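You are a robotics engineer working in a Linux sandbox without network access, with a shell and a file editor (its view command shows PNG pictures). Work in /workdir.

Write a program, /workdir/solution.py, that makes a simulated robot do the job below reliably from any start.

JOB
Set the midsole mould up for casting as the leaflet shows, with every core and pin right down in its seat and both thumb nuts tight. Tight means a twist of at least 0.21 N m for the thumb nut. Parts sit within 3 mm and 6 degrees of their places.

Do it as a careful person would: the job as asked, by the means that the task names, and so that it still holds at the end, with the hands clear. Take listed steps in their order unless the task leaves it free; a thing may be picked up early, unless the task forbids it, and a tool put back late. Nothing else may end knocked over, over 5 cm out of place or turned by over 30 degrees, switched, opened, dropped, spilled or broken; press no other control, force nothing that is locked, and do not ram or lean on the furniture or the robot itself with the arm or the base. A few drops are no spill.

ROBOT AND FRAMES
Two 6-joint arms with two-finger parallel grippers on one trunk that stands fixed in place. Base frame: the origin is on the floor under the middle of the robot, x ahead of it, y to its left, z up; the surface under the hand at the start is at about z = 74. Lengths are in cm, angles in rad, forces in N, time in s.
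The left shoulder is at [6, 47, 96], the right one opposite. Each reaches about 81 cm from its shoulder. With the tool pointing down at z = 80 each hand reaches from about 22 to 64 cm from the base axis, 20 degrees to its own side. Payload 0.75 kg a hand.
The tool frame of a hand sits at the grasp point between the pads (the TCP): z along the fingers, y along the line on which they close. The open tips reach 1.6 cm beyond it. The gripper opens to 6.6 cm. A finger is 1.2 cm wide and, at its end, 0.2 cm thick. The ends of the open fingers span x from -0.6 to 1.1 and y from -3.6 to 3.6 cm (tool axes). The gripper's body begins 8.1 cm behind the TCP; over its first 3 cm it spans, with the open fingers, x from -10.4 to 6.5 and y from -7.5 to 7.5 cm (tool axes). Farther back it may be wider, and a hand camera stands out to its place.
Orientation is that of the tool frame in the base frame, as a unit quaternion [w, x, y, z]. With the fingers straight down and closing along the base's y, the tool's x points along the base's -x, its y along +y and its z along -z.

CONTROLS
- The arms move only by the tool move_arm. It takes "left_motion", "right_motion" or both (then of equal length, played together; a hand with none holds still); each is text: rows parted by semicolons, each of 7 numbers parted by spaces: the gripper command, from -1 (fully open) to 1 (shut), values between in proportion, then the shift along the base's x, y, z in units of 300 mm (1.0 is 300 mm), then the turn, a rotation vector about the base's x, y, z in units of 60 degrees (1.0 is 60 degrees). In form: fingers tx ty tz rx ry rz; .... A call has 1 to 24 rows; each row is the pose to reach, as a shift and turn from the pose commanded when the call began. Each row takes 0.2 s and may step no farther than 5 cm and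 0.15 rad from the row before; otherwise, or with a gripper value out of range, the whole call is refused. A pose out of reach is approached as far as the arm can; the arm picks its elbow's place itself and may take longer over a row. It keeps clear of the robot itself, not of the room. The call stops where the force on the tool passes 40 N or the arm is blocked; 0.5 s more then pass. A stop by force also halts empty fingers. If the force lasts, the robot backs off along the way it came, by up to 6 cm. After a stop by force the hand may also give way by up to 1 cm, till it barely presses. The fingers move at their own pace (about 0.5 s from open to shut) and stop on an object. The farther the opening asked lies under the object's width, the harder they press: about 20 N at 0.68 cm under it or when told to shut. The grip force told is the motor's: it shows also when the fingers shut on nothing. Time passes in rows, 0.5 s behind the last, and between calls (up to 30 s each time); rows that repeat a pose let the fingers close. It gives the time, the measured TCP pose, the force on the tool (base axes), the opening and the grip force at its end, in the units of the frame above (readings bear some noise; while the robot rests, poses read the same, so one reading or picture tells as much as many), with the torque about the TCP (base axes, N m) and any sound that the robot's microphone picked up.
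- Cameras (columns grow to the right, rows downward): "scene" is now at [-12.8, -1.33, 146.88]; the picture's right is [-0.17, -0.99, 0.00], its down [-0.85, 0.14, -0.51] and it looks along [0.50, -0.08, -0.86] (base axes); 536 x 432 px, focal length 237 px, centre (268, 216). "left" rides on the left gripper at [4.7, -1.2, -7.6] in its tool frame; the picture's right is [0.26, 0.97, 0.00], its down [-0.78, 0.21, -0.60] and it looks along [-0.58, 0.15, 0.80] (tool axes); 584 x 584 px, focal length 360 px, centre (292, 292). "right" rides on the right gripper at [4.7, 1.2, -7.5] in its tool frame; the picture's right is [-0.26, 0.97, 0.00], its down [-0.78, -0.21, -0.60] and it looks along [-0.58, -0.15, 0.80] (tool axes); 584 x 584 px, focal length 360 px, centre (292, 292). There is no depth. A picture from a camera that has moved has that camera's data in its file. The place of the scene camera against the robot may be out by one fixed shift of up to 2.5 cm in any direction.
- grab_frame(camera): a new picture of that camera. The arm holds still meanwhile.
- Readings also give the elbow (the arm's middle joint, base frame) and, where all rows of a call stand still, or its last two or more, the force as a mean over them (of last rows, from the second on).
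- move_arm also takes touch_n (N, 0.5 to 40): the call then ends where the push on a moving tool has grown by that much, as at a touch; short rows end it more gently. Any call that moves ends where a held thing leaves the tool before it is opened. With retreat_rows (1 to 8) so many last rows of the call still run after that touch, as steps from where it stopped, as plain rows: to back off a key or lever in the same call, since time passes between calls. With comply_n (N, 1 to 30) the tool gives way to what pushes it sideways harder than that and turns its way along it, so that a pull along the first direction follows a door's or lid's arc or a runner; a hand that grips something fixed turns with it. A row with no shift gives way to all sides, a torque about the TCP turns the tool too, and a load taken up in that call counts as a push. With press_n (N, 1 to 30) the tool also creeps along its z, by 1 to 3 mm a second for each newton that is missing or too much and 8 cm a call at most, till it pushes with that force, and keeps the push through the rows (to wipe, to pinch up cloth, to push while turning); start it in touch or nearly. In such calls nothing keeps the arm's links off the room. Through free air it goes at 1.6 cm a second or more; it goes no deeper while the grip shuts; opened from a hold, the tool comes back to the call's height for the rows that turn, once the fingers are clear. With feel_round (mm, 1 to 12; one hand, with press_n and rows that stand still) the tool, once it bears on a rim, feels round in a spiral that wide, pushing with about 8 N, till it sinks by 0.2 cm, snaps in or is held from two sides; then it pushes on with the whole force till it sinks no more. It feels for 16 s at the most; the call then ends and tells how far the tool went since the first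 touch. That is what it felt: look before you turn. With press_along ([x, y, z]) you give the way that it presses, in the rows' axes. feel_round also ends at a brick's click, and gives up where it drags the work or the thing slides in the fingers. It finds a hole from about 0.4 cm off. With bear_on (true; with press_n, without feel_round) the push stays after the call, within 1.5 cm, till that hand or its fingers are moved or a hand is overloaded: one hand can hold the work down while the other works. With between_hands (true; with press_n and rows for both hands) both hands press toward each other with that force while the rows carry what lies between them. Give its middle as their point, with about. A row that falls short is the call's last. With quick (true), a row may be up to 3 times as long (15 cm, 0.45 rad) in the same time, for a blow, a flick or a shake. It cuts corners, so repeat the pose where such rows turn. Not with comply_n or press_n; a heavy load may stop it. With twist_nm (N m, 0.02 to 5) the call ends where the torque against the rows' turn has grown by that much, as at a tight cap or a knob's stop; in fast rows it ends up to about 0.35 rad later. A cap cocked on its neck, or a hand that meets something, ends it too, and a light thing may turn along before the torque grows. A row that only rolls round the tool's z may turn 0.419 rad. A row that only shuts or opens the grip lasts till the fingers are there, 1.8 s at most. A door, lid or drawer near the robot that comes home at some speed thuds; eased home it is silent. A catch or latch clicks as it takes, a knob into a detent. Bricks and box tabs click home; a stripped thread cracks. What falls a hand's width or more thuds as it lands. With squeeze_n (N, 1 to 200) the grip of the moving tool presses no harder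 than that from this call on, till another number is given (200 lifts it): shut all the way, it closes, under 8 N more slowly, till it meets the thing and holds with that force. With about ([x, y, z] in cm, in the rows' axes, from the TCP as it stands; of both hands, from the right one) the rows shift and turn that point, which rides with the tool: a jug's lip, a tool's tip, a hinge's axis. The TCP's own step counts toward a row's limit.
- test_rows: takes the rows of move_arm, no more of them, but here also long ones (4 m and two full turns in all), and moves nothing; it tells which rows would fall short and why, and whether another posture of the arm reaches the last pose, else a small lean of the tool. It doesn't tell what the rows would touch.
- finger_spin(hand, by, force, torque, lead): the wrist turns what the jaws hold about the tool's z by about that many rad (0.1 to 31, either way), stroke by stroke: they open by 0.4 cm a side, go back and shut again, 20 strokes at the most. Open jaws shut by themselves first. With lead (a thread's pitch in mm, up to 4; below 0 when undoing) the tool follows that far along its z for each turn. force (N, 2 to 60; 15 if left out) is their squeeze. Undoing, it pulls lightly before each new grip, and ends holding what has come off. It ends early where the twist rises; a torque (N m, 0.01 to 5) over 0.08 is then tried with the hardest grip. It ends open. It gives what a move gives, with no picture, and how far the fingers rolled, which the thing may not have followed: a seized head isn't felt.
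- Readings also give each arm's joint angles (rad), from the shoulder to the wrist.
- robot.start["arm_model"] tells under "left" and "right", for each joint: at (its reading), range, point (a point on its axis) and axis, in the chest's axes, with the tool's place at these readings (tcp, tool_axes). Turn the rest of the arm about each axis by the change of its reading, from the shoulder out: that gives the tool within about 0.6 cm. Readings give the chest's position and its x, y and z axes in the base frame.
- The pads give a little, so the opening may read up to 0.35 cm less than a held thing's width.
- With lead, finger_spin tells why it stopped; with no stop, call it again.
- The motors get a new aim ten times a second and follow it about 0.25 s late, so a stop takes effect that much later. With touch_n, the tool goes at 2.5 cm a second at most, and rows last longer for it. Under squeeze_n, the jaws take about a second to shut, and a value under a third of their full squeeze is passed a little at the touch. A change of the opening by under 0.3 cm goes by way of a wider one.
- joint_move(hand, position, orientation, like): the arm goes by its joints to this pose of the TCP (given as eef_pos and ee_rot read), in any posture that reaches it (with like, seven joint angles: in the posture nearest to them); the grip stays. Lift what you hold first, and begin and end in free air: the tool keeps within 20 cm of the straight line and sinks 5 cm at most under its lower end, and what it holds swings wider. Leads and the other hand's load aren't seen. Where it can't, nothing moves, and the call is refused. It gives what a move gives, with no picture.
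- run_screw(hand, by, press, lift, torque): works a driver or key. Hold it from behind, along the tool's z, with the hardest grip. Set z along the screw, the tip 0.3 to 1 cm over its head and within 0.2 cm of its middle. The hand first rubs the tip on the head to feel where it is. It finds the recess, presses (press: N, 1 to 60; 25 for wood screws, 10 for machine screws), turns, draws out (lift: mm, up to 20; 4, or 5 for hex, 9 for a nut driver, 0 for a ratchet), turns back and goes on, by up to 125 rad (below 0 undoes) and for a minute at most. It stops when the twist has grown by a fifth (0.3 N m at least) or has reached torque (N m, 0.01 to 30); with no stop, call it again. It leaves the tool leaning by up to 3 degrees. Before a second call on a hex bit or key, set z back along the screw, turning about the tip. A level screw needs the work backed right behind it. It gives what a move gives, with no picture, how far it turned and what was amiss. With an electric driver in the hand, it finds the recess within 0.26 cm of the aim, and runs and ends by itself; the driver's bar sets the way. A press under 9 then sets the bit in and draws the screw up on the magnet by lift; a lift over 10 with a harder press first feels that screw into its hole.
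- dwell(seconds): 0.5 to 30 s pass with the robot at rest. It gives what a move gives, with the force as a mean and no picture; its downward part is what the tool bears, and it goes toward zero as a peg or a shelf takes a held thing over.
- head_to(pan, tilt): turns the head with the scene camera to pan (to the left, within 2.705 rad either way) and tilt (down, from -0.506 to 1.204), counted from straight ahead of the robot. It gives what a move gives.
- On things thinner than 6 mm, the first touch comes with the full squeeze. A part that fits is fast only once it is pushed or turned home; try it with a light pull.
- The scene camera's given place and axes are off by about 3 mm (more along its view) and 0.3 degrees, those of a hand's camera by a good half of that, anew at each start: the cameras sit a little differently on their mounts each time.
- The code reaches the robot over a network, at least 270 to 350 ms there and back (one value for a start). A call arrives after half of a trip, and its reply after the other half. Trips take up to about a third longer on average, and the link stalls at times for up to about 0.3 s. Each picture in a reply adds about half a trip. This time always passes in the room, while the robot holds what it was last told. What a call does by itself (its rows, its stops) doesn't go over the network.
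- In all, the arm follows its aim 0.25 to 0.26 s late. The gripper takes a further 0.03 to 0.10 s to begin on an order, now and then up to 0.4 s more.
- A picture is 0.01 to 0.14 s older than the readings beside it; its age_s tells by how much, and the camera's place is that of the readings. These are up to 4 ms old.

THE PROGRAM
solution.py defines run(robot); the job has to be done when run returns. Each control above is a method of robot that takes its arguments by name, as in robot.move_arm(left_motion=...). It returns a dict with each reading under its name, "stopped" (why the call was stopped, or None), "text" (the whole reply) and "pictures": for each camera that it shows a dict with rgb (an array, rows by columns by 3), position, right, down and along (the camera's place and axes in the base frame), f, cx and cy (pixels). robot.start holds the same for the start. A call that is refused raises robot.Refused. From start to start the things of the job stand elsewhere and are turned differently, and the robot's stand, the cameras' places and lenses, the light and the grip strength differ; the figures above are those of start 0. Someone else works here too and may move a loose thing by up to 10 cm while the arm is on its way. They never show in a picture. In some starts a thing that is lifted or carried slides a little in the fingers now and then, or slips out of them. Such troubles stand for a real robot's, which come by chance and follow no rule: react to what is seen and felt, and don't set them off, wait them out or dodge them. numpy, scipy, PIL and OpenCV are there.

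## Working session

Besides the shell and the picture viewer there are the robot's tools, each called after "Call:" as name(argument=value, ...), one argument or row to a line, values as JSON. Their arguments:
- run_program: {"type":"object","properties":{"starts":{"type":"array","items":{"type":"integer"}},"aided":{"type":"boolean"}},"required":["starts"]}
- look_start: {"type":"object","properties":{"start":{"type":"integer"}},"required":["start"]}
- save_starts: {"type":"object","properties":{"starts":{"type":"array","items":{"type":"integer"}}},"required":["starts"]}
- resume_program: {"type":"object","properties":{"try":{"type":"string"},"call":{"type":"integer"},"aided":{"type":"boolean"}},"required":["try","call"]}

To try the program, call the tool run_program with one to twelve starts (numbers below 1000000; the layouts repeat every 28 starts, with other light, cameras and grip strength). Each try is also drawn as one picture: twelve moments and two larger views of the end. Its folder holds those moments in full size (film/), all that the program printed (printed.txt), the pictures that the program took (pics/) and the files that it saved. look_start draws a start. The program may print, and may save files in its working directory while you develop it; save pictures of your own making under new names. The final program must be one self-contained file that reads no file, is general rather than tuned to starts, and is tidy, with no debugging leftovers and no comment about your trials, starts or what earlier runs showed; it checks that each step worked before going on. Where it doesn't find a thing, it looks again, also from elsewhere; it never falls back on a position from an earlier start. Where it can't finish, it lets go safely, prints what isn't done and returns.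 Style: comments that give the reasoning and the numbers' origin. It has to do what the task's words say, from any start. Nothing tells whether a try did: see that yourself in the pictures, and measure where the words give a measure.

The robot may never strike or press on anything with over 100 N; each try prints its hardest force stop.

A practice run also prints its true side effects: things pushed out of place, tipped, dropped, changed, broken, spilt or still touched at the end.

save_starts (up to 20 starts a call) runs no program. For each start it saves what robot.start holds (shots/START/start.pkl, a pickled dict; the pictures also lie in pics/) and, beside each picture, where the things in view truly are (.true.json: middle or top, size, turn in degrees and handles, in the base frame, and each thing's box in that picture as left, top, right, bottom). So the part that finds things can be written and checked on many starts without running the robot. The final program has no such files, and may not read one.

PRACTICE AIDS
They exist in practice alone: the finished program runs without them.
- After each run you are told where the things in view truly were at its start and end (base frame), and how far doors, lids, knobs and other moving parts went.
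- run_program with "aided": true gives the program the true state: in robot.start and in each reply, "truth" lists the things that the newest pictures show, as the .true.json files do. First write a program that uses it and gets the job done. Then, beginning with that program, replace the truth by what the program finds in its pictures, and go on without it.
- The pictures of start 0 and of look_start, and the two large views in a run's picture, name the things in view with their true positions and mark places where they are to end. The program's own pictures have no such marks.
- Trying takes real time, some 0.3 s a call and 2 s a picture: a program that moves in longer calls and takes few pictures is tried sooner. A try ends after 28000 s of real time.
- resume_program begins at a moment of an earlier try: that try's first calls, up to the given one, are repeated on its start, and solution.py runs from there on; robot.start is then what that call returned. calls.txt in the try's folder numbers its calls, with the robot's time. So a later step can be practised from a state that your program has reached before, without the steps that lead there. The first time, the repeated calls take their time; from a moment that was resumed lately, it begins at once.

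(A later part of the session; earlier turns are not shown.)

```bash
cd /workdir; cat src/30_vision*; 
```

```text
# ---------------------------------------------------------------- fitting shapes to pictures

class Fit:
    """A shape's pose as found in a picture: its covariance (a twist in its own frame), how many edge points were
    matched, and which share that is of those in sight."""

    def __init__(self, T, cov=None, count=0.0, share=0.0, info=None):
        self.T, self.cov, self.count, self.share, self.info = T, cov, count, share, info


class View:
    """One picture, with the pose of its camera (x to the right, y down, z ahead)."""

    CELL = 3                # px; coarseness of the map of what stands in the way
    NARROW = ((4, 1.0), (2.5, 0.9), (2.5, 0.9))          # rounds of (search reach, blur), px
    WIDE = ((14, 2.5), (8, 1.8), (5, 1.2)) + NARROW[1:]

    def __init__(self, picture):
        self.rgb = picture["rgb"].astype(np.float32)
        self.f = picture["f"]
        self.centre = np.array([picture["cx"], picture["cy"]]) - 0.5
        self.size = np.array(self.rgb.shape[1::-1])
        axes = np.array([picture["right"], picture["down"], picture["along"]]).T
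        self.camera = pose(picture["position"], Rotation.from_matrix(axes).as_matrix())
        self.blurs, self.hues = {}, None
        u, v = np.meshgrid(*(np.arange(1, n + 1, self.CELL) for n in self.size))
        self.cells = self.rays(np.dstack([u, v]))
        self.hand = np.full(u.shape, 1e3, np.float32)
        self.depth = self.hand

    def rays(self, pixels):
        flat = (pixels - self.centre) / self.f
        return np.concatenate([flat, np.ones(flat.shape[:-1] + (1,))], -1)

    def pixels(self, points):
        """Where points given in the camera's frame show."""
        return points[..., :2] / np.maximum(points[..., 2:], 0.5) * self.f + self.centre

    def project(self, points):
        return self.pixels(apply(inv(self.camera), points))

    def on_level(self, pixels, height):
        rays = self.rays(np.asarray(pixels, float)) @ self.camera[:3, :3].T
        return self.camera[:3, 3] + rays * (height - self.camera[2, 3]) / np.minimum(rays[..., 2:], -1e-3)

    def inside(self, pixels, border=4):
        return ((pixels > border) & (pixels < self.size - 1 - border)).all(-1)

    def depth_of(self, solids):
        """The depth at which the solids begin, cell by cell and widened by one cell."""
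        depth = np.full(self.hand.shape, 1e3, np.float32)
        for solid in solids:
            solid = solid.at(inv(self.camera))
            window = np.s_[:, :]
            if solid.points[:, 2].max() < 0.5:
                continue
            if solid.points[:, 2].min() > 0.5:
                cells = self.pixels(solid.points) / self.CELL
                low, high = np.maximum(cells.min(0), 0).astype(int), np.maximum(cells.max(0) + 2, 0).astype(int)
                window = np.s_[low[1]:high[1], low[0]:high[0]]
            if depth[window].size:
                depth[window] = np.minimum(depth[window], solid.hit(np.zeros(3), self.cells[window]))
        return cv2.erode(depth, np.ones((3, 3)))

    def blocked_by(self, solids):
        """Names what may stand in front of the shapes looked for next, besides the hand."""
        self.depth = np.minimum(self.hand, self.depth_of(solids))

    def in_sight(self, pixels, depth):
        cell = np.clip(pixels / self.CELL, 0, np.array(self.depth.shape[::-1]) - 1).astype(int)
        return self.depth[cell[..., 1], cell[..., 0]] > depth - 0.1

    def blurred(self, sigma):
        if sigma not in self.blurs:
            self.blurs[sigma] = cv2.GaussianBlur(self.rgb, (0, 0), sigma)
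        return self.blurs[sigma]

    def colours(self, pixels, sigma):
        return cv2.remap(self.blurred(sigma), pixels.astype(np.float32), None, cv2.INTER_LINEAR,
                         borderMode=cv2.BORDER_REPLICATE)

    def lay(self, M, table):
        """Pixels, unit normals (toward the stronger side) and depths of the edges of a shape at M in the camera."""
        points = apply(M, table[:, :3])
        pixels = self.pixels(points)
        along, toward = (self.pixels(points + 0.01 * table[:, k:k + 3] @ M[:3, :3].T) - pixels for k in (3, 6))
        normals = unit(np.c_[-along[:, 1], along[:, 0]])
        return pixels, normals * np.sign((toward * normals).sum(1))[:, None], points[:, 2]

    def seek(self, table, pixels, normals, depth, reach, sigma):
        """Searches across each edge for a step of its colour. Gives the step's distance and a weight."""
        pitch = max(0.5, sigma / 2)
        count = int(reach / pitch) + 2
        offsets = np.arange(-count, count + 1) * pitch
        track = pixels[:, None] + offsets[:, None] * normals[:, None]
        beside = 1.5 * max(sigma, 1) * np.c_[-normals[:, 1], normals[:, 0]][:, None]
        rgb = sum(self.colours(track + k * beside, sigma) for k in (-1, 0, 1)) / 3
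        level = np.einsum("nkc,nc->nk", rgb, table[:, 9:12])
        rise = (level[:, 2:] - level[:, :-2]) * (sigma + 0.6) / (2 * pitch)
        rise = np.where(table[:, 13:] > 0, np.abs(rise), rise)
        # A step counts against the brightness around it, so that dim pictures do as well as bright ones.
        contrast = rise / (rgb[:, 1:-1].mean(-1) + 25)
        peak = np.zeros(rise.shape, bool)
        peak[:, 1:-1] = (rise[:, 1:-1] >= rise[:, :-2]) & (rise[:, 1:-1] > rise[:, 2:])
        contrast = np.maximum(contrast, 0) * (peak & self.in_sight(track[:, 1:-1], depth[:, None]))
        offsets = offsets[1:-1]
        liking = contrast / (contrast + 0.06) * np.exp(-0.5 * (offsets / (0.8 * reach)) ** 2)
        rows, best = np.arange(len(table)), np.clip(liking.argmax(1), 1, len(offsets) - 2)
        before, top, after = (rise[rows, best + k] for k in (-1, 0, 1))
        fraction = np.clip(0.5 * (before - after) / np.minimum(before - 2 * top + after, -1e-6), -0.5, 0.5)
        # Grain alone makes contrasts of about 0.008.
        return offsets[best] + pitch * fraction, np.clip((contrast[rows, best] - 0.008) / 0.05, 0, 1)

    def fit(self, shape, expected, cov, start=None, rounds=WIDE):
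        """Moves a shape until its edges lie on the picture's. shape(eye) gives its edges as seen from a place in
        its own frame; expected and cov say what is known of its pose beforehand."""
        T, prior = expected if start is None else start, np.linalg.inv(cov)
        for reach, sigma in rounds:
            M = inv(self.camera) @ T
            table = shape(inv(M)[:3, 3])
            pixels, normals, depth = self.lay(M, table)
            seen = (depth > 2) & self.inside(pixels) & self.in_sight(pixels, depth)
            if seen.sum() < 10:
                return Fit(T, cov)
            table, pixels, normals, depth = table[seen], pixels[seen], normals[seen], depth[seen]
            offset, strength = self.seek(table, pixels, normals, depth, reach, sigma)
            found, strength = pixels + offset[:, None] * normals, strength * table[:, 12]
            scale = max(0.7, reach / 4)
            for _ in range(5):
                M = inv(self.camera) @ T
                points = apply(M, table[:, :3])
                miss = ((found - self.pixels(points)) * normals).sum(1)
                slope = np.c_[normals, -(normals * points[:, :2]).sum(1) / points[:, 2]] * self.f / points[:, 2:]
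                slope = slope @ M[:3, :3]
                jacobian = np.c_[slope, np.cross(table[:, :3], slope)]
                # Neighbouring points err alike, so each counts as if it were twice as noisy as the scale.
                weight = strength / (1 + (miss / scale) ** 2) ** 2 / (2 * scale) ** 2
                info = jacobian.T @ (jacobian * weight[:, None])
                pull = jacobian.T @ (weight * miss) - prior @ untwist(inv(expected) @ T)
                T = T @ twist(np.linalg.solve(info + prior, pull))
        count = (strength * (np.abs(miss) < 1.3)).sum()
        return Fit(T, np.linalg.inv(info + prior), count, count / table[:, 12].sum(), info)

    def match(self, table, poses, sigma):
        """How well the edges lie on steps of their colour, for each of many poses."""
        M = inv(self.camera) @ poses
        points = np.einsum("kij,nj->kni", M[:, :3, :3], table[:, :3]) + M[:, None, :3, 3]
        pixels = self.pixels(points)
        along, toward = (self.pixels(points + 0.01 * np.einsum("kij,nj->kni", M[:, :3, :3], table[:, k:k + 3]))
                         - pixels for k in (3, 6))
        normals = unit(np.dstack([-along[..., 1], along[..., 0]]))
        normals *= np.sign((toward * normals).sum(-1))[..., None] * sigma
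        strong, weak = self.colours(pixels + normals, sigma), self.colours(pixels - normals, sigma)
        rise = ((strong - weak) * table[:, 9:12]).sum(-1) / ((strong + weak).mean(-1) / 2 + 25)
        rise = np.where(table[:, 13] > 0, np.abs(rise), rise)
        seen = self.inside(pixels) & self.in_sight(pixels, points[..., 2])
        return (rise / (np.abs(rise) + 0.15) * seen) @ table[:, 12] / table[:, 12].sum()

    def best_of(self, shape, poses, sigma, count, unlike):
        """The few poses that match best and differ from each other by at least so many cm."""
        poses = np.array(poses)
        table = shape(apply(inv(poses[len(poses) // 2]), self.camera[:3, 3]))
        table = table[::max(1, len(table) // 160)]
        score = np.concatenate([self.match(table, poses[k:k + 1000], sigma) for k in range(0, len(poses), 1000)])
        corners = np.einsum("kij,nj->kni", poses[:, :3, :3], table[::8, :3]) + poses[:, None, :3, 3]
        chosen = []
        for _ in range(count):
            best = score.argmax()
            chosen.append(poses[best])
            score = np.where(np.linalg.norm(corners - corners[best], axis=-1).max(1) < unlike, -1, score)
        return chosen

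    def best_fit(self, shape, expected, cov, starts, rounds=WIDE):
        return max((self.fit(shape, expected, cov, start, rounds) for start in starts), key=lambda fit: fit.count)

    def find(self, shape, expected, cov, swing):
        """As fit, for a shape that may show up to swing (rad) away from where it is expected."""
        steps = np.arange(-swing, swing + 1e-6, 0.014)
        turns = [(a, b, c) for a in steps for b in steps for c in np.arange(-0.08, 0.09, 0.04)]
        poses = np.tile(np.eye(4), (len(turns), 1, 1))
        poses[:, :3, :3] = Rotation.from_rotvec(turns).as_matrix()
        poses = self.camera @ poses @ inv(self.camera) @ expected
        return self.best_fit(shape, expected, cov, [expected] + self.best_of(shape, poses, 3.5, 6, 1.0))

    # ---- colours

    def hue(self, name):
        """The pixels whose hue is nearest to the one named. Those that are nearly black have none."""
        if self.hues is None:
            light = np.log(self.blurred(0.9) + 6)
            ratios = light[..., None, ::2] - light[..., None, 1:2]
            self.hues = np.square(ratios - np.float32(list(HUES.values()))).sum(-1).argmin(-1)
            self.hues[light.max(-1) < np.log(32)] = -1
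        return self.hues == list(HUES).index(name)

    def patches(self, mask, least=4):
        """The middle and the area (px) of each connected piece of a mask."""
        _, _, stats, middles = cv2.connectedComponentsWithStats(mask.astype(np.uint8))
        return [(middle, area) for middle, area in zip(middles[1:], stats[1:, cv2.CC_STAT_AREA]) if area >= least]

    def cover(self, solids):
        """The pixels that the solids take up."""
        mask = np.zeros(self.rgb.shape[:2], np.uint8)
        for solid in solids:
            points = apply(inv(self.camera), solid.points)
            if points[:, 2].min() > 0.5:
                cv2.fillConvexPoly(mask, cv2.convexHull((8 * self.pixels(points)).astype(np.int32)), 1, shift=3)
        return mask > 0

    # ---- the whole bench, from above

    GRID = np.dstack(np.meshgrid(np.arange(10, 95, 0.4), np.arange(-75, 75, 0.4)))

    def from_above(self, image, height):
        pixels = self.project(np.dstack([self.GRID, np.full(self.GRID.shape[:2], height)]))
        return cv2.remap(image, pixels.astype(np.float32), None, cv2.INTER_LINEAR, borderMode=cv2.BORDER_REPLICATE)

    def search(self, shape, level, height, count=12):
        """Likely poses of a shape whose frame lies at this height, from its edges at the given level in that frame.
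        They are laid over the view from above in all places and at all turns."""
        table = shape(np.array([0, 0, 1e3]))
        table = table[np.abs(table[:, 2] - level) < 0.01]
        light = np.log(self.from_above(self.blurred(0.8) @ np.float32(GREY), height + level) + 20)
        slopes = np.dstack(np.gradient(cv2.GaussianBlur(light, (0, 0), 1.0))[::-1])
        slopes /= np.linalg.norm(slopes, axis=-1, keepdims=True) + 0.04
        yaws, scores = np.arange(0, 2 * np.pi, np.pi / 45), []
        for yaw in yaws:
            turned, kernel = edges_at(upright((0, 0, 0), yaw), table), np.zeros((121, 121, 2), np.float32)
            x, y = (turned[:, :2] / 0.4 + 60.5).astype(int).T
            np.add.at(kernel, (y, x), unit(turned[:, 6:8]))
            scores.append(sum(cv2.filter2D(slopes[..., k], -1, kernel[..., k]) for k in (0, 1)))
        scores, poses = np.array(scores), []
        best, turn = scores.max(0), scores.argmax(0)
        for _ in range(count):
            cell = np.unravel_index(best.argmax(), best.shape)
            poses.append(upright((*self.GRID[cell], height), yaws[turn[cell]]))
            best[np.linalg.norm(self.GRID - self.GRID[cell], axis=-1) < 3] = -np.inf
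        return poses
```

```bash
cd /workdir; cat src/40_arm*; 
```

```text
# ---------------------------------------------------------------- the arms

class Chain:
    """An arm's joints: waist, shoulder, elbow, forearm roll, wrist pitch and wrist roll. Their signs are those
    of the right arm; lengths come from the robot's own arm model."""

    USED = [0, 1, 3, 4, 5, 6]
    AXES = np.eye(3)[[2, 1, 1, 0, 1, 0]]
    TOOL_AXES = rotm((0, np.pi / 2, 0))

    def __init__(self, start, side):
        model = start["arm_model"][side]
        at, points, axes, limits = (np.array(model[key])[self.USED] for key in ("at", "point", "axis", "range"))
        self.shoulder = points[1] + start["chest position"]
        upper, fore, hand = points[2] - points[1], points[4] - points[2], np.array(model["tcp"]) - points[4]
        self.signs = np.sign([axes[0, 2], 1, 1, axes[3] @ fore, 1, axes[5] @ hand])
        self.low, self.high = np.sort(limits * self.signs[:, None], axis=1).T
        self.lengths = np.linalg.norm([upper, fore, hand], axis=1)
        # The upper arm is crooked forward, so this is also the elbow's reading when the arm is straight.
        self.crook = np.arctan2(np.cross(UP, upper) @ axes[1], upper[2]) - at[1]
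        up, forward = self.lengths[0] * np.cos(self.crook), self.lengths[0] * np.sin(self.crook)
        self.links = np.array([(0, 0, 0), (forward, 0, up), (self.lengths[1], 0, 0), (0, 0, 0),
                               (self.lengths[2], 0, 0), (0, 0, 0)])

    def walk(self, q):
        """The tool's pose, and each joint's place and axis."""
        R, place, places, axes = np.eye(3), self.shoulder, [], []
        for axis, link, angle in zip(self.AXES, self.links, q - [0, 0, np.pi / 2, 0, 0, 0]):
            places.append(place)
            axes.append(R @ axis)
            R = R @ rotm(axis * angle)
            place = place + R @ link
        return pose(place, R @ self.TOOL_AXES), np.array(places), np.array(axes)

    def forward(self, q):
        return self.walk(q)[0]

    def inverse(self, T):
        """The joints for one pose or many, with the elbow up and the wrist bent down; NaN beyond the arm's length."""
        upper, fore, hand = self.lengths
        x, y, z = np.moveaxis(T[..., :3, 3] - hand * T[..., :3, 2] - self.shoulder, -1, 0)
        cos_bend = (x * x + y * y + z * z - upper ** 2 - fore ** 2) / (2 * upper * fore)
        bend, waist = np.arccos(np.where(np.abs(cos_bend) <= 1, cos_bend, np.nan)), np.arctan2(y, x)
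        lean = np.arctan2(np.hypot(x, y), z) - np.arctan2(fore * np.sin(bend), upper + fore * cos_bend)
        c, s, level, down = np.cos(waist), np.sin(waist), np.sin(lean + bend), -np.cos(lean + bend)
        forearm = np.stack([c * level, s * level, -down, -s, c, 0 * c, c * down, s * down, level], -1)
        W = forearm.reshape(c.shape + (3, 3)) @ T[..., :3, :3] @ self.TOOL_AXES.T
        return np.stack([waist, lean - self.crook, bend + self.crook, np.arctan2(W[..., 1, 0], -W[..., 2, 0]),
                         np.arccos(np.clip(W[..., 0, 0], -1, 1)), np.arctan2(W[..., 0, 1], W[..., 0, 2])], -1)


class Arm:
    """One arm with its camera. Its joints read up to 3 degrees wrong, so it learns from pictures of the mould where
    its hand really is. All poses that it takes and gives are real ones."""

    # Friction lets each joint trail its command by SLACK in the direction it last moved; weight pulls it down by SAG.
    SLACK = np.array([3.0, 16.0, 7.0, 5.0, 5.0, 6.0]) / 1000
    SAG = np.array([0.0, 15.0, 5.0, 0.0, -10.0, 0.0]) / 1000
    # The wrist's small motors yield about seven times as far to a torque as the large ones.
    SOFTNESS = np.array([1.0, 1.0, 1.0, 7.0, 7.0, 7.0])
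    # With the plate in the hand, the shoulder stalls where outreach() passes 134. It then only holds or sinks.
    LIFTING_REACH = 130.0
    FULL_WIDTH = 6.6

    def __init__(self, robot, side):
        self.robot, self.side, self.chain = robot, side, Chain(robot.start, side)
        self.reading = robot.start
        self.opening = self.FULL_WIDTH
        self.trail = np.zeros(6)            # where each joint is in its slack, from -1 to 1
        self.excess = np.zeros(6)           # how far the command lies beyond that, when the hand bears on something
        self.q = self.read_joints()
        self.given_mount = inv(self.chain.forward(self.q)) @ View(robot.start["pictures"][side]).camera
        self.mount = self.given_mount
        self.mount_cov = spread(0.17, 0.17, 0.17, 0.003, 0.003, 0.003)
        self.body = np.vstack([solid.dots(1.5) for solid in body_solids(np.sign(self.mount[1, 3]))])
        # The errors: six joint offsets, a twist of the camera, and a shift of the shoulder against the mould.
        self.errors = np.zeros(15)
        self.errors_cov = spread(*[0.04] * 6, *[0.2] * 3, *[0.004] * 3, 2.0, 2.0, 0.3)
        self.calibrated = self.mounted = self.parked = False
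        self.load = self.load_width = None  # the part in the fingers
        self.gripped = self.held = None     # its pose in the tool's frame: as it was gripped, and as it was last seen

    # ---- where the hand is

    def read_joints(self):
        """Joint readings have three decimals; the tool's place is told more finely, so it trims them."""
        q = np.array(self.reading[self.side + "_joint angles"])[Chain.USED] * self.chain.signs
        T, places, axes = self.chain.walk(q)
        slope = np.cross(axes, T[:3, 3] - places).T
        miss = self.reading[self.side + "_eef_pos"] - T[:3, 3]
        return q + slope.T @ np.linalg.solve(slope @ slope.T + 100 * np.eye(3), miss)

    def camera_at(self, q):
        errors = self.errors
        return pose(errors[12:]) @ self.chain.forward(q + errors[:6]) @ self.given_mount @ twist(errors[6:12])

    def tool_at(self, q):
        return self.camera_at(q) @ inv(self.mount)

    def joints_for(self, T):
        errors = self.errors
        read = pose(-errors[12:]) @ T @ (self.mount @ inv(self.given_mount @ twist(errors[6:12])))
        return self.chain.inverse(read) - errors[:6]

    def strain(self, q):
        """How awkward postures are (infinite if they won't do). Near a straight elbow or wrist, small moves of the
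        tool take large ones of the joints and come out coarse."""
        elbow, roll, wrist, spin = np.moveaxis(q, -1, 0)[2:]
        room = np.minimum(q - self.chain.low, self.chain.high - q).min(-1)
        fine = (room > 0.05) & (elbow > 0.56) & (wrist > 0.25)
        strain = (np.maximum(1.0 - elbow, 0) ** 2 + np.maximum(0.6 - wrist, 0) ** 2) / 0.1
        strain += np.maximum(0.15 - room, 0) ** 2 / 0.005
        return np.where(fine, strain + 0.25 * roll ** 2 + 0.08 * spin ** 2, np.inf)

    def outreach(self, q):
        """How far the elbow, the wrist and the tool stand out from the shoulder, added up. With the plate, about
        as much weight hangs on each of the three."""
        (upper, fore, hand), (_, shoulder, elbow, roll, wrist, _) = self.chain.lengths, np.moveaxis(q, -1, 0)
        pitch = shoulder + elbow
        return (3 * upper * np.sin(shoulder + self.chain.crook) + 2 * fore * np.sin(pitch) +
                hand * (np.sin(pitch) * np.cos(wrist) + np.cos(pitch) * np.sin(wrist) * np.cos(roll)))

    @property
    def overloaded(self):
        return self.load is not None and self.load.kind is PLATE and self.outreach(self.q) > self.LIFTING_REACH + 2

    def lowered(self, T):
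        """T, or as far under it as it takes to get there without raising a shoulder that is overloaded."""
        while self.overloaded and self.joints_for(T)[1] < self.q[1] - 0.003:
            T = raised(T, -0.05)
        return T

    def give(self, point):
        """How a point on the hand gives way for each cm that it is pushed up: mostly outward, by about half."""
        _, places, axes = self.chain.walk(self.q)
        slope = np.cross(axes, apply(self.chain.forward(self.q), point) - places)
        motion = (self.SOFTNESS * slope[:, 2]) @ slope
        return motion / motion[2]

    @property
    def tool(self):
        return self.tool_at(self.q)

    @property
    def width(self):
        return self.reading[self.side + "_width"]

    @property
    def force(self):
        return np.array(self.reading[self.side + "_ft_force"])

    @property
    def torque(self):
        return np.array(self.reading[self.side + "_ft_torque"])

    def bearing(self, point):
        return np.arctan2(point[1] - self.chain.shoulder[1], point[0] - self.chain.shoulder[0])

    def camera_slope(self, q):
        """How the errors move the camera, as twists in its own frame."""
        camera = self.camera_at(q)
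        _, places, axes = self.chain.walk(q + self.errors[:6])
        back = camera[:3, :3].T
        joints = np.vstack([back @ np.cross(axes, camera[:3, 3] - places - self.errors[12:]).T, back @ axes.T])
        return np.hstack([joints, np.eye(6), np.vstack([back, np.zeros((3, 3))])])

    # What the joint offsets leave unexplained: about 0.7 mm and 0.1 degrees.
    REST = spread(0.07, 0.07, 0.07, 0.002, 0.002, 0.002)

    def doubt(self, view, T):
        """The covariance that a thing at T seems to have in a view, because the hand's pose is unsure."""
        slope, A = self.camera_slope(view.q), adjoint(inv(T) @ view.camera)
        return A @ (slope @ self.errors_cov @ slope.T + self.REST) @ A.T

    def learn(self, view, fit, real, real_cov=np.zeros((6, 6))):
        """A Kalman step: a thing that is really at one pose showed at another. Moves the view and the fit along."""
        in_camera = inv(view.camera) @ fit.T
        A = adjoint(inv(in_camera))
        noise = np.linalg.inv(A.T @ fit.info @ A + 1e-2 * np.eye(6)) + self.REST
        noise += adjoint(in_camera) @ real_cov @ adjoint(in_camera).T
        before = self.errors
        for _ in range(3):
            slope = self.camera_slope(view.q)
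            miss = untwist(inv(self.camera_at(view.q)) @ real @ inv(in_camera))
            gain = self.errors_cov @ slope.T @ np.linalg.inv(slope @ self.errors_cov @ slope.T + noise)
            self.errors = before + gain @ (miss + slope @ (self.errors - before))
        self.errors_cov = (np.eye(15) - gain @ slope) @ self.errors_cov
        view.camera = self.camera_at(view.q)
        fit.T = view.camera @ in_camera

    def look(self):
        """A picture from the hand. Its camera data tell the joints' present readings."""
        view = View(self.robot.grab_frame(camera=self.side)["pictures"][self.side])
        _, places, axes = self.chain.walk(self.q)
        read = self.chain.forward(self.q) @ self.given_mount
        slope = np.vstack([np.cross(axes, read[:3, 3] - places).T, 20 * axes.T])
        miss = np.r_[view.camera[:3, 3] - read[:3, 3], 20 * rotv(view.camera[:3, :3] @ read[:3, :3].T)]
        self.note(self.q + np.linalg.solve(slope.T @ slope + np.eye(6), slope.T @ miss), np.zeros(6))
        view.q, view.camera = self.q, self.camera_at(self.q)
        view.hand = view.depth = view.depth_of([solid.at(self.tool) for solid in finger_solids(self.width)])
        return view

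    def measure_mount(self, view):
        """Finds the open fingers in a picture, and so the camera's place on the hand."""
        hand, table = view.hand, finger_edges(self.width)
        view.depth = np.full_like(hand, 1e3)
        expected = view.camera @ inv(self.mount)
        A = adjoint(self.mount)
        fit = view.fit(lambda eye: table, expected, A @ self.mount_cov @ A.T, rounds=((24, 3.0),) + View.WIDE)
        view.depth = hand
        if fit.share > 0.6:
            self.mount, self.mounted = inv(fit.T) @ view.camera, True

    # ---- moving

    def note(self, q, commanded):
        """Keeps track of the slack, from how far the joints were told to move and how far they did."""
        moved = q - self.q
        trail = np.clip(self.trail + (commanded - moved) / self.SLACK, -1, 1)
        self.trail = np.where((np.abs(moved) > 0.006) & (moved * commanded > 0), np.sign(moved), trail)
        self.q = q

    def command(self):
        """The joints that the arm is being told to hold, as near as they can be known."""
        return self.q - self.SAG + self.trail * self.SLACK

    def send(self, changes, hold=1, bear=False, **options):
        """Changes the commanded joints by each of these amounts in turn, and holds the last for some rows. With bear,
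        the hand is expected to be held back; the next move then first takes back what the joints didn't follow."""
        start = self.command()
        poses = [self.chain.forward(start + self.excess)]
        for change in list(changes) + [changes[-1]] * hold:
            previous, goal = poses[-1], self.chain.forward(start + change)
            step = untwist(inv(previous) @ goal)
            count = int(max(np.linalg.norm(step[:3]) / 4.8, np.linalg.norm(step[3:]) / 0.145)) + 1
            poses += [between(previous, goal, (k + 1) / count) for k in range(count)]
        for k in range(1, len(poses), 24):
            origin = poses[k - 1]
            rows = [np.r_[1 - 2 * self.opening / self.FULL_WIDTH, (T[:3, 3] - origin[:3, 3]) / 30,
                          rotv(T[:3, :3] @ origin[:3, :3].T) / (np.pi / 3)] for T in poses[k:k + 24]]
            text = "; ".join(" ".join(f"{value:.6f}" for value in row) for row in rows)
            self.reading = self.robot.move_arm(**{self.side + "_motion": text}, **options)
            if self.reading["stopped"]:
                break
        self.note(self.read_joints(), changes[-1])
        self.excess = start + changes[-1] - self.command() if bear else np.zeros(6)
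        if self.reading["stopped"]:
            # After a stop the robot takes the measured pose for its command.
            self.trail, self.excess = np.clip(self.SAG / self.SLACK, -1, 1), np.zeros(6)
            if "twist_nm" not in options:
                raise Setback(self.reading["stopped"])

    def follow(self, path, hold=1, **options):
        """Goes through a list of joint values. Each joint's command leads by its slack, so that it starts on time."""
        path = np.vstack([self.q, path])
        if np.isnan(path).any():
            raise Setback("the way leads out of reach")
        trails = [self.trail]
        for lead in np.clip(np.diff(path, axis=0) / 0.002, -1, 1):
            trails.append(trails[-1] + np.abs(lead) * (np.sign(lead) - trails[-1]))
        commands = path + np.array(trails) * self.SLACK
        self.send(commands[1:] - commands[0], hold, **options)
        if not self.reading["stopped"]:
            trail = np.where(np.ptp(path, axis=0) > 0.006, trails[-1], self.trail)
            self.excess += (self.trail - trail) * self.SLACK * options.get("bear", False)
            self.trail = trail

    def shift(self, point, *goals, step=0.5, **options):
        """Takes a point that rides with the tool straight to each goal in turn. The robot follows small turns only
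        to about half a degree, so these rows don't turn; they are found by playing the joints' slack through."""
        start, q = self.command(), self.q
        origin, here = self.chain.forward(start), apply(self.tool, point)
        if not options.get("bear"):
            goals = [apply(self.lowered(pose(goal - here) @ self.tool), point) for goal in goals]
        marks = np.vstack([np.linspace(a, b, min(int(np.linalg.norm(b - a) / step) + 1, 9) + 1)[1:]
                           for a, b in zip([here, *goals], goals)])
        offset, aim, changes = np.zeros(3), start, []
        for mark in marks:
            reached = q
            for _ in range(25):
                miss = mark - apply(self.tool_at(reached), point)
                further = self.chain.inverse(pose(offset + 0.8 * miss) @ origin)
                if np.linalg.norm(miss) < 0.01 or np.isnan(further).any():
                    break
                offset, aim = offset + 0.8 * miss, further
                reached = np.clip(q, aim + self.SAG - self.SLACK, aim + self.SAG + self.SLACK)
            q = reached
            changes.append(aim - start)
        self.send(changes, 2, **options)

    def settle(self, point, goal, tolerance, tries, leeway=0.15):
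        """Corrects until the point is over the goal. The shoulder's friction allows less care in height."""
        for _ in range(tries):
            miss = goal - apply(self.tool, point)
            if np.linalg.norm(miss[:2]) < tolerance and (abs(miss[2]) < leeway or self.overloaded):
                break
            self.shift(point, goal - UP * np.clip(miss[2], -leeway / 2, leeway / 2))

    def line(self, start, end, step):
        """The joint values along a straight way."""
        x = untwist(inv(start) @ end)
        count = int(max(np.linalg.norm(x[:3]) / step, np.linalg.norm(x[3:]) / (0.04 * step))) + 1
        return self.joints_for(np.array([between(start, end, (k + 1) / count) for k in range(count)]))

    def arc(self, start, end, step):
        """The joint values along a way on which all joints turn evenly, with the hand kept from dipping."""
        ends = self.joints_for(np.array([start, end]))
        if np.isnan(ends).any():
            return ends
        poses = [self.tool_at(q) for q in np.linspace(*ends, 9)]
        moves = np.array([untwist(inv(A) @ B) for A, B in zip(poses, poses[1:])])
        count = int(8 * max(np.linalg.norm(moves[:, :3], axis=1).max() / step,
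                            np.linalg.norm(moves[:, 3:], axis=1).max() / (0.04 * step))) + 1
        # The first and last rows are shorter, so that what is carried isn't jerked.
        shares = np.r_[0.4, np.arange(1, count), count - 0.4, count] / count
        path = ends[0] + shares[:, None] * (ends[1] - ends[0])
        poses = np.array([self.tool_at(q) for q in path])
        poses[:, 2, 3] = start[2, 3] + shares * (end[2, 3] - start[2, 3])
        level = self.joints_for(poses)
        return np.where(np.isfinite(self.strain(level))[:, None], level, path)

    def slide(self, T, step=1.0):
        self.follow(self.line(self.tool, self.lowered(T), step), 2)

    def grip(self, opening):
        self.opening = opening
        self.send([np.zeros(6)], 2)

    def check_load(self):
        if self.load is not None and self.width < self.load_width - 0.5:
            raise Setback(f"the {self.load.kind.name} has slipped out")
```

```bash
cd /workdir; cat src/50_bench*; 
```

```text
# ---------------------------------------------------------------- what is where

class Part:
    def __init__(self, kind, T, vague=False, racked=False):
        self.kind, self.T, self.racked = kind, T, racked
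        self.vague = vague          # not yet seen from near by
        self.loose = True           # neither in a hand nor in its seat
        self.yaw_doubt = 0.3
        self.failures = 0

    @property
    def middle(self):
        return apply(self.T, self.kind.body.middle)

    @property
    def hulls(self):
        return [hull.at(self.T) for hull in self.kind.hulls]


def resting(T, centre, shift, height, lean, yaw):
    """A covariance for a shape at T from doubts along and about the bench's axes through a centre."""
    A = adjoint(inv(T) @ pose(centre))
    return A @ spread(shift, shift, height, lean, lean, yaw) @ A.T


def scattered(T, reach, step, yaws=(0.0,)):
    offsets = np.arange(-reach, reach + 1e-6, step)
    return [pose((x, y, 0)) @ pose(T[:3, 3], rotm(UP * yaw) @ T[:3, :3]) for x in offsets for y in offsets for yaw in yaws]


def levelled(T, height):
    return upright((*T[:2, 3], height), yaw_of(T))


class Bench:
    """All that is known of the things on the bench."""

    def __init__(self):
        self.mould = self.rack = self.leaflet = self.top = None
        self.rack_known = False     # from near by
        self.parts = []

    def solids(self, without=None, block=(MOULD_BLOCK,)):
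        return ([solid.at(self.mould) for solid in [*block, MOULD_BASE, *STUD_SOLIDS]] +
                [RACK_BLOCK.at(self.rack), RACK_TABS.at(self.rack), LEAFLET_WEDGE.at(self.leaflet)] +
                [hull for part in self.parts if part is not without for hull in part.hulls])

    def screens(self, part):
        """What may hide a part. Bodies that it would stand in are left out, but for those with holes for it."""
        return [solid for solid in self.solids(part, MOULD_PIECES) if solid.radius > 5 or solid.gap(part.middle) > 0.7]

    def surfaces(self, without=None):
        """The bodies that are wide enough for a part to lie on."""
        return [solid for solid in self.solids(without) if 8 < solid.radius < 20]

    def level_under(self, point, without=None):
        tops = [(solid.points[:, 2].max(), solid) for solid in self.surfaces(without)]
        level = max([BENCH] + [top for top, solid in tops if solid.gap(np.r_[point[:2], top - 0.1]) < 0])
        x, y, _ = apply(inv(self.mould), point)
        if level < self.mould[2, 3] + 0.1 and cv2.pointPolygonTest(CAVITY_OUTLINE, (x, y), False) > 0:
            return self.mould[2, 3] + FLOOR
        return level

    def bears(self, points):
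        """Whether the bench's top lies under all these points."""
        cells = np.round((np.atleast_2d(points)[:, :2] - View.GRID[0, 0]) / 0.4).astype(int)
        return (cells >= 0).all() and (cells < self.top.shape[::-1]).all() and self.top[cells[:, 1], cells[:, 0]].all()

    # ---- from the head's camera

    @staticmethod
    def locate(view, shape, level, height, taken=()):
        """The best place for a large flat thing, other than those taken; None if nothing is like it."""
        fits = []
        for T in view.search(shape, level, height):
            for start in (T, T @ upright((0, 0, 0), np.pi)):
                if all(apart(start, other) > 9 for other in taken):
                    fits.append(view.fit(shape, start, spread(1, 1, 0.3, 0.005, 0.005, 0.06), rounds=((3, 0.8),) * 3))
        best = max(fits, key=lambda fit: fit.count, default=None)
        return levelled(best.T, height) if best is not None and best.share > 0.4 else None

    def lay_out(self, view):
        """Finds the mould, the bench's outline, the leaflet and the rack; tells whether mould and rack were there."""
        self.mould = self.locate(view, mould_edges, 0, BENCH + MOULD_HEIGHT)
        if self.mould is None:
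            return False
        # The bench is the piece of its colour round the mould, with the holes filled that the things make in it.
        # Its legs are darker.
        green = view.from_above(view.hue("bench").astype(np.uint8), BENCH) > 0
        light = view.from_above(view.blurred(0.9)[..., 1], BENCH)
        near = np.linalg.norm(View.GRID - self.mould[:2, 3], axis=-1) < 25
        if not (green & near).any():
            return False
        green &= light > 0.7 * np.median(light[green & near])
        _, pieces = cv2.connectedComponents(cv2.morphologyEx(green.astype(np.uint8), cv2.MORPH_OPEN, np.ones((7, 7))))
        piece = np.isin(pieces, pieces[near & (pieces > 0)]).astype(np.uint8)
        top = cv2.fillConvexPoly(np.zeros_like(piece), cv2.convexHull(cv2.findNonZero(piece)), 1)
        self.top = cv2.erode(top, np.ones((7, 7))) > 0
        # The leaflet faces the robot from behind the mould. Unseen, it is taken to stand as near as it could.
        behind = upright((self.mould[0, 3] + 8, self.mould[1, 3], BENCH), -np.pi / 2)
        poses = [T for T in scattered(behind, 24, 1.0, np.arange(-0.4, 0.41, 0.05)) if T[0, 3] >= behind[0, 3] - 1]
        fits = [view.fit(lambda eye: LEAFLET_EDGES, T, spread(1, 1, 0.5, 0.02, 0.005, 0.05), rounds=View.NARROW)
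                for T in view.best_of(lambda eye: LEAFLET_EDGES, poses, 1.5, 5, 3.0)]
        best = max(fits, key=lambda fit: fit.count)
        self.leaflet = levelled(best.T, BENCH) if best.share > 0.5 else behind
        return self.find_rack(view)

    def find_rack(self, view):
        """The black rack is told from the black hands by the crowd of red heads at one end of it."""
        height = BENCH + RACK_HEIGHT
        heads = [view.on_level(pixel, height + 0.9) for pixel, _ in view.patches(view.hue("red"), 2)]
        heads = np.array([head for head in heads if self.bears(head) and
                          np.isinf(LEAFLET_WEDGE.at(self.leaflet).hit(view.camera[:3, 3], head - view.camera[:3, 3]))])
        if len(heads) < 2:
            return False
        close = np.linalg.norm(heads - heads[:, None], axis=-1) < 9.5
        crowd = heads[close[close.sum(1).argmax()]].mean(0)
        among = pose(-np.mean([place for kind, place in RACK_PLACES if kind is PIN], axis=0) * (1, 1, 0))
        fits = []
        for yaw in np.arange(0, 6.28, np.pi / 4):
            poses = scattered(upright((*crowd[:2], height), yaw), 2.0, 0.5, np.arange(-0.4, 0.41, 0.05)) @ among
            fits += [view.fit(rack_edges, T, spread(1, 1, 0.3, 0.005, 0.005, 0.06), rounds=View.NARROW)
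                     for T in view.best_of(rack_edges, poses, 1.2, 2, 1.5)]
        best = max(fits, key=lambda fit: fit.count)
        if best.share < 0.35:
            return False
        self.rack = levelled(best.T, height)
        self.parts = [Part(kind, self.rack @ pose(place), racked=True) for kind, place in RACK_PLACES]
        return True

    def move_rack(self, T):
        for part in self.parts:
            if part.racked:
                part.T = T @ inv(self.rack) @ part.T
        self.rack = T

    def find_plate(self, view):
        T = self.locate(view, PLATE.edges, PLATE_THICKNESS, BENCH, [self.mould, self.rack])
        if T is not None:
            self.parts = [part for part in self.parts if part.kind is not PLATE] + [Part(PLATE, T, vague=True)]

    # ---- small parts

    def shows(self, view, points, without=None):
        """Which of these points a picture shows in the open."""
        pixels, depth = view.project(points), apply(inv(view.camera), points)[:, 2]
        view.depth = view.hand
        shown = view.inside(pixels, 25) & view.in_sight(pixels, depth) & (depth > 5)
        for solid in self.solids(without):
            shown &= ~solid.hides(points, view.camera[:3, 3], 0.3) | (solid.gap(points) < 0.3)
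        return shown

    def shows_part(self, view, part):
        crown = 0.4 * np.array([(0, 0, 1), (1, 0, 1), (-1, 0, 1), (0, 1, 1), (0, -1, 1)])
        return apart(view.camera, part.T) < 40 and self.shows(view, part.middle + crown, part).all()

    def ground(self, view, pixel):
        """The point that a patch of colour stands for, and the level under it; None for the leaflet's pictures and
        for what lies off the bench."""
        eye, end = view.camera[:3, 3], view.on_level(pixel, BENCH)
        share = min([1.0] + [solid.hit(eye, end - eye) for solid in self.surfaces()])
        board = LEAFLET_WEDGE.at(self.leaflet).hit(eye, end - eye, 0.5)
        if board < share and (1 - board) * (eye[2] - BENCH) > 2.8:
            return None
        level = self.level_under(eye + (share + 0.002) * (end - eye))
        point = view.on_level(pixel, level + 0.9)
        return (point, level) if self.bears(point) else None

    def notice(self, view):
        """Drops the loose parts that a picture shows to be gone, and adds those that have turned up."""
        eye = view.camera[:3, 3]
        for hue in ("red", "brass", "blue", "green"):
            patches = view.patches(view.hue(hue))

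            def belongs(pixel, part):
                """The head's camera may be 2 cm off, that of a hand a few mm."""
                distance = np.linalg.norm(part.middle - eye)
                ray = unit(view.camera[:3, :3] @ view.rays(pixel))
                leeway = 0.02 * distance + (1.5 if part.vague else 0.0)
                return np.linalg.norm(np.cross(ray, part.middle - eye)) < part.kind.body.radius * 0.8 + leeway

            for part in [part for part in self.parts if part.kind.hue == hue and part.loose]:
                if self.shows_part(view, part) and not any(belongs(pixel, part) for pixel, _ in patches):
                    self.parts.remove(part)
            for pixel, area in sorted(patches, key=lambda patch: -patch[1]):
                owners = [part for part in self.parts if part.kind.hue == hue and belongs(pixel, part)]
                ground = self.ground(view, pixel) if all(part.vague for part in owners) else None
                if ground is None:
                    continue
                point, level = ground
                if not 0.5 < area * (apply(inv(view.camera), point)[2] / view.f) ** 2 < 20:
                    continue
                for owner in owners:
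                    self.parts.remove(owner)
                lump = Part(LUMPS[hue], upright((*point[:2], level)), vague=True)
                lump.failures = max([0] + [owner.failures for owner in owners])
                part = self.identify(view, hue, pixel, level) if self.shows_part(view, lump) else None
                if part is not None or level < BENCH + 1:
                    self.parts.append(part or lump)

    def likeness(self, view, kind, fit, mask):
        """From 0 to 1: how well a fit's edges lie, and how well it covers the patch of its colour."""
        cover = view.cover([solid.at(fit.T) for solid in ([kind.body] if kind is PIN else kind.solids)])
        near = cv2.dilate(cover.astype(np.uint8), np.ones((25, 25))) > 0
        return (fit.share + (cover & mask).sum() / ((cover | mask & near).sum() + 1)) / 2

    def identify(self, view, hue, pixel, level):
        """The part that a patch of colour is, trying each kind in its usual way of lying first."""
        view.blocked_by([solid for solid in self.solids(block=MOULD_PIECES) if solid.radius > 5])
        best, most = None, 0.62
        for way in range(3):
            for kind in [kind for kind in COLOURED + [GUIDE] if kind.hue == hue and way < len(kind.rests)]:
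                rest = kind.rests[way]
                middle = apply(rest, kind.body.middle)
                centre = view.on_level(pixel, level + middle[2])
                span = 2 * np.pi if abs(rest[2, 2]) < 0.5 else kind.period or 0.1
                for yaw in np.arange(0, span - 0.01, np.pi / 8):
                    T = upright(centre, yaw) @ pose(-middle) @ rest
                    fit = view.fit(kind.edges, T, resting(T, centre, 0.5, 0.04, 0.005, 0.3), rounds=View.WIDE[1:])
                    likeness = self.likeness(view, kind, fit, view.hue(hue)) - 0.03 * way
                    if likeness > most:
                        best, most = Part(kind, fit.T), likeness
            if most > 0.8:
                break
        return best

    def measure(self, view, part, doubt, reach=1.2):
        """Fits a loose part anew, up to reach from where it was. Tells whether it was there."""
        kind, T = part.kind, part.T
        view.blocked_by(self.screens(part))
        starts = [T] + view.best_of(kind.edges, scattered(T, reach, reach / 8), 2.0, 3, 0.4)
        fit = view.best_fit(kind.edges, T, doubt + resting(T, part.middle, reach / 2, 0.04, 0.005, part.yaw_doubt), starts)
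        if fit.share < 0.5:
            return False
        part.T, part.vague = fit.T, False
        part.yaw_doubt = np.sqrt(fit.T[2, :3] @ fit.cov[3:, 3:] @ fit.T[2, :3] + 0.01 ** 2)
        return True
```

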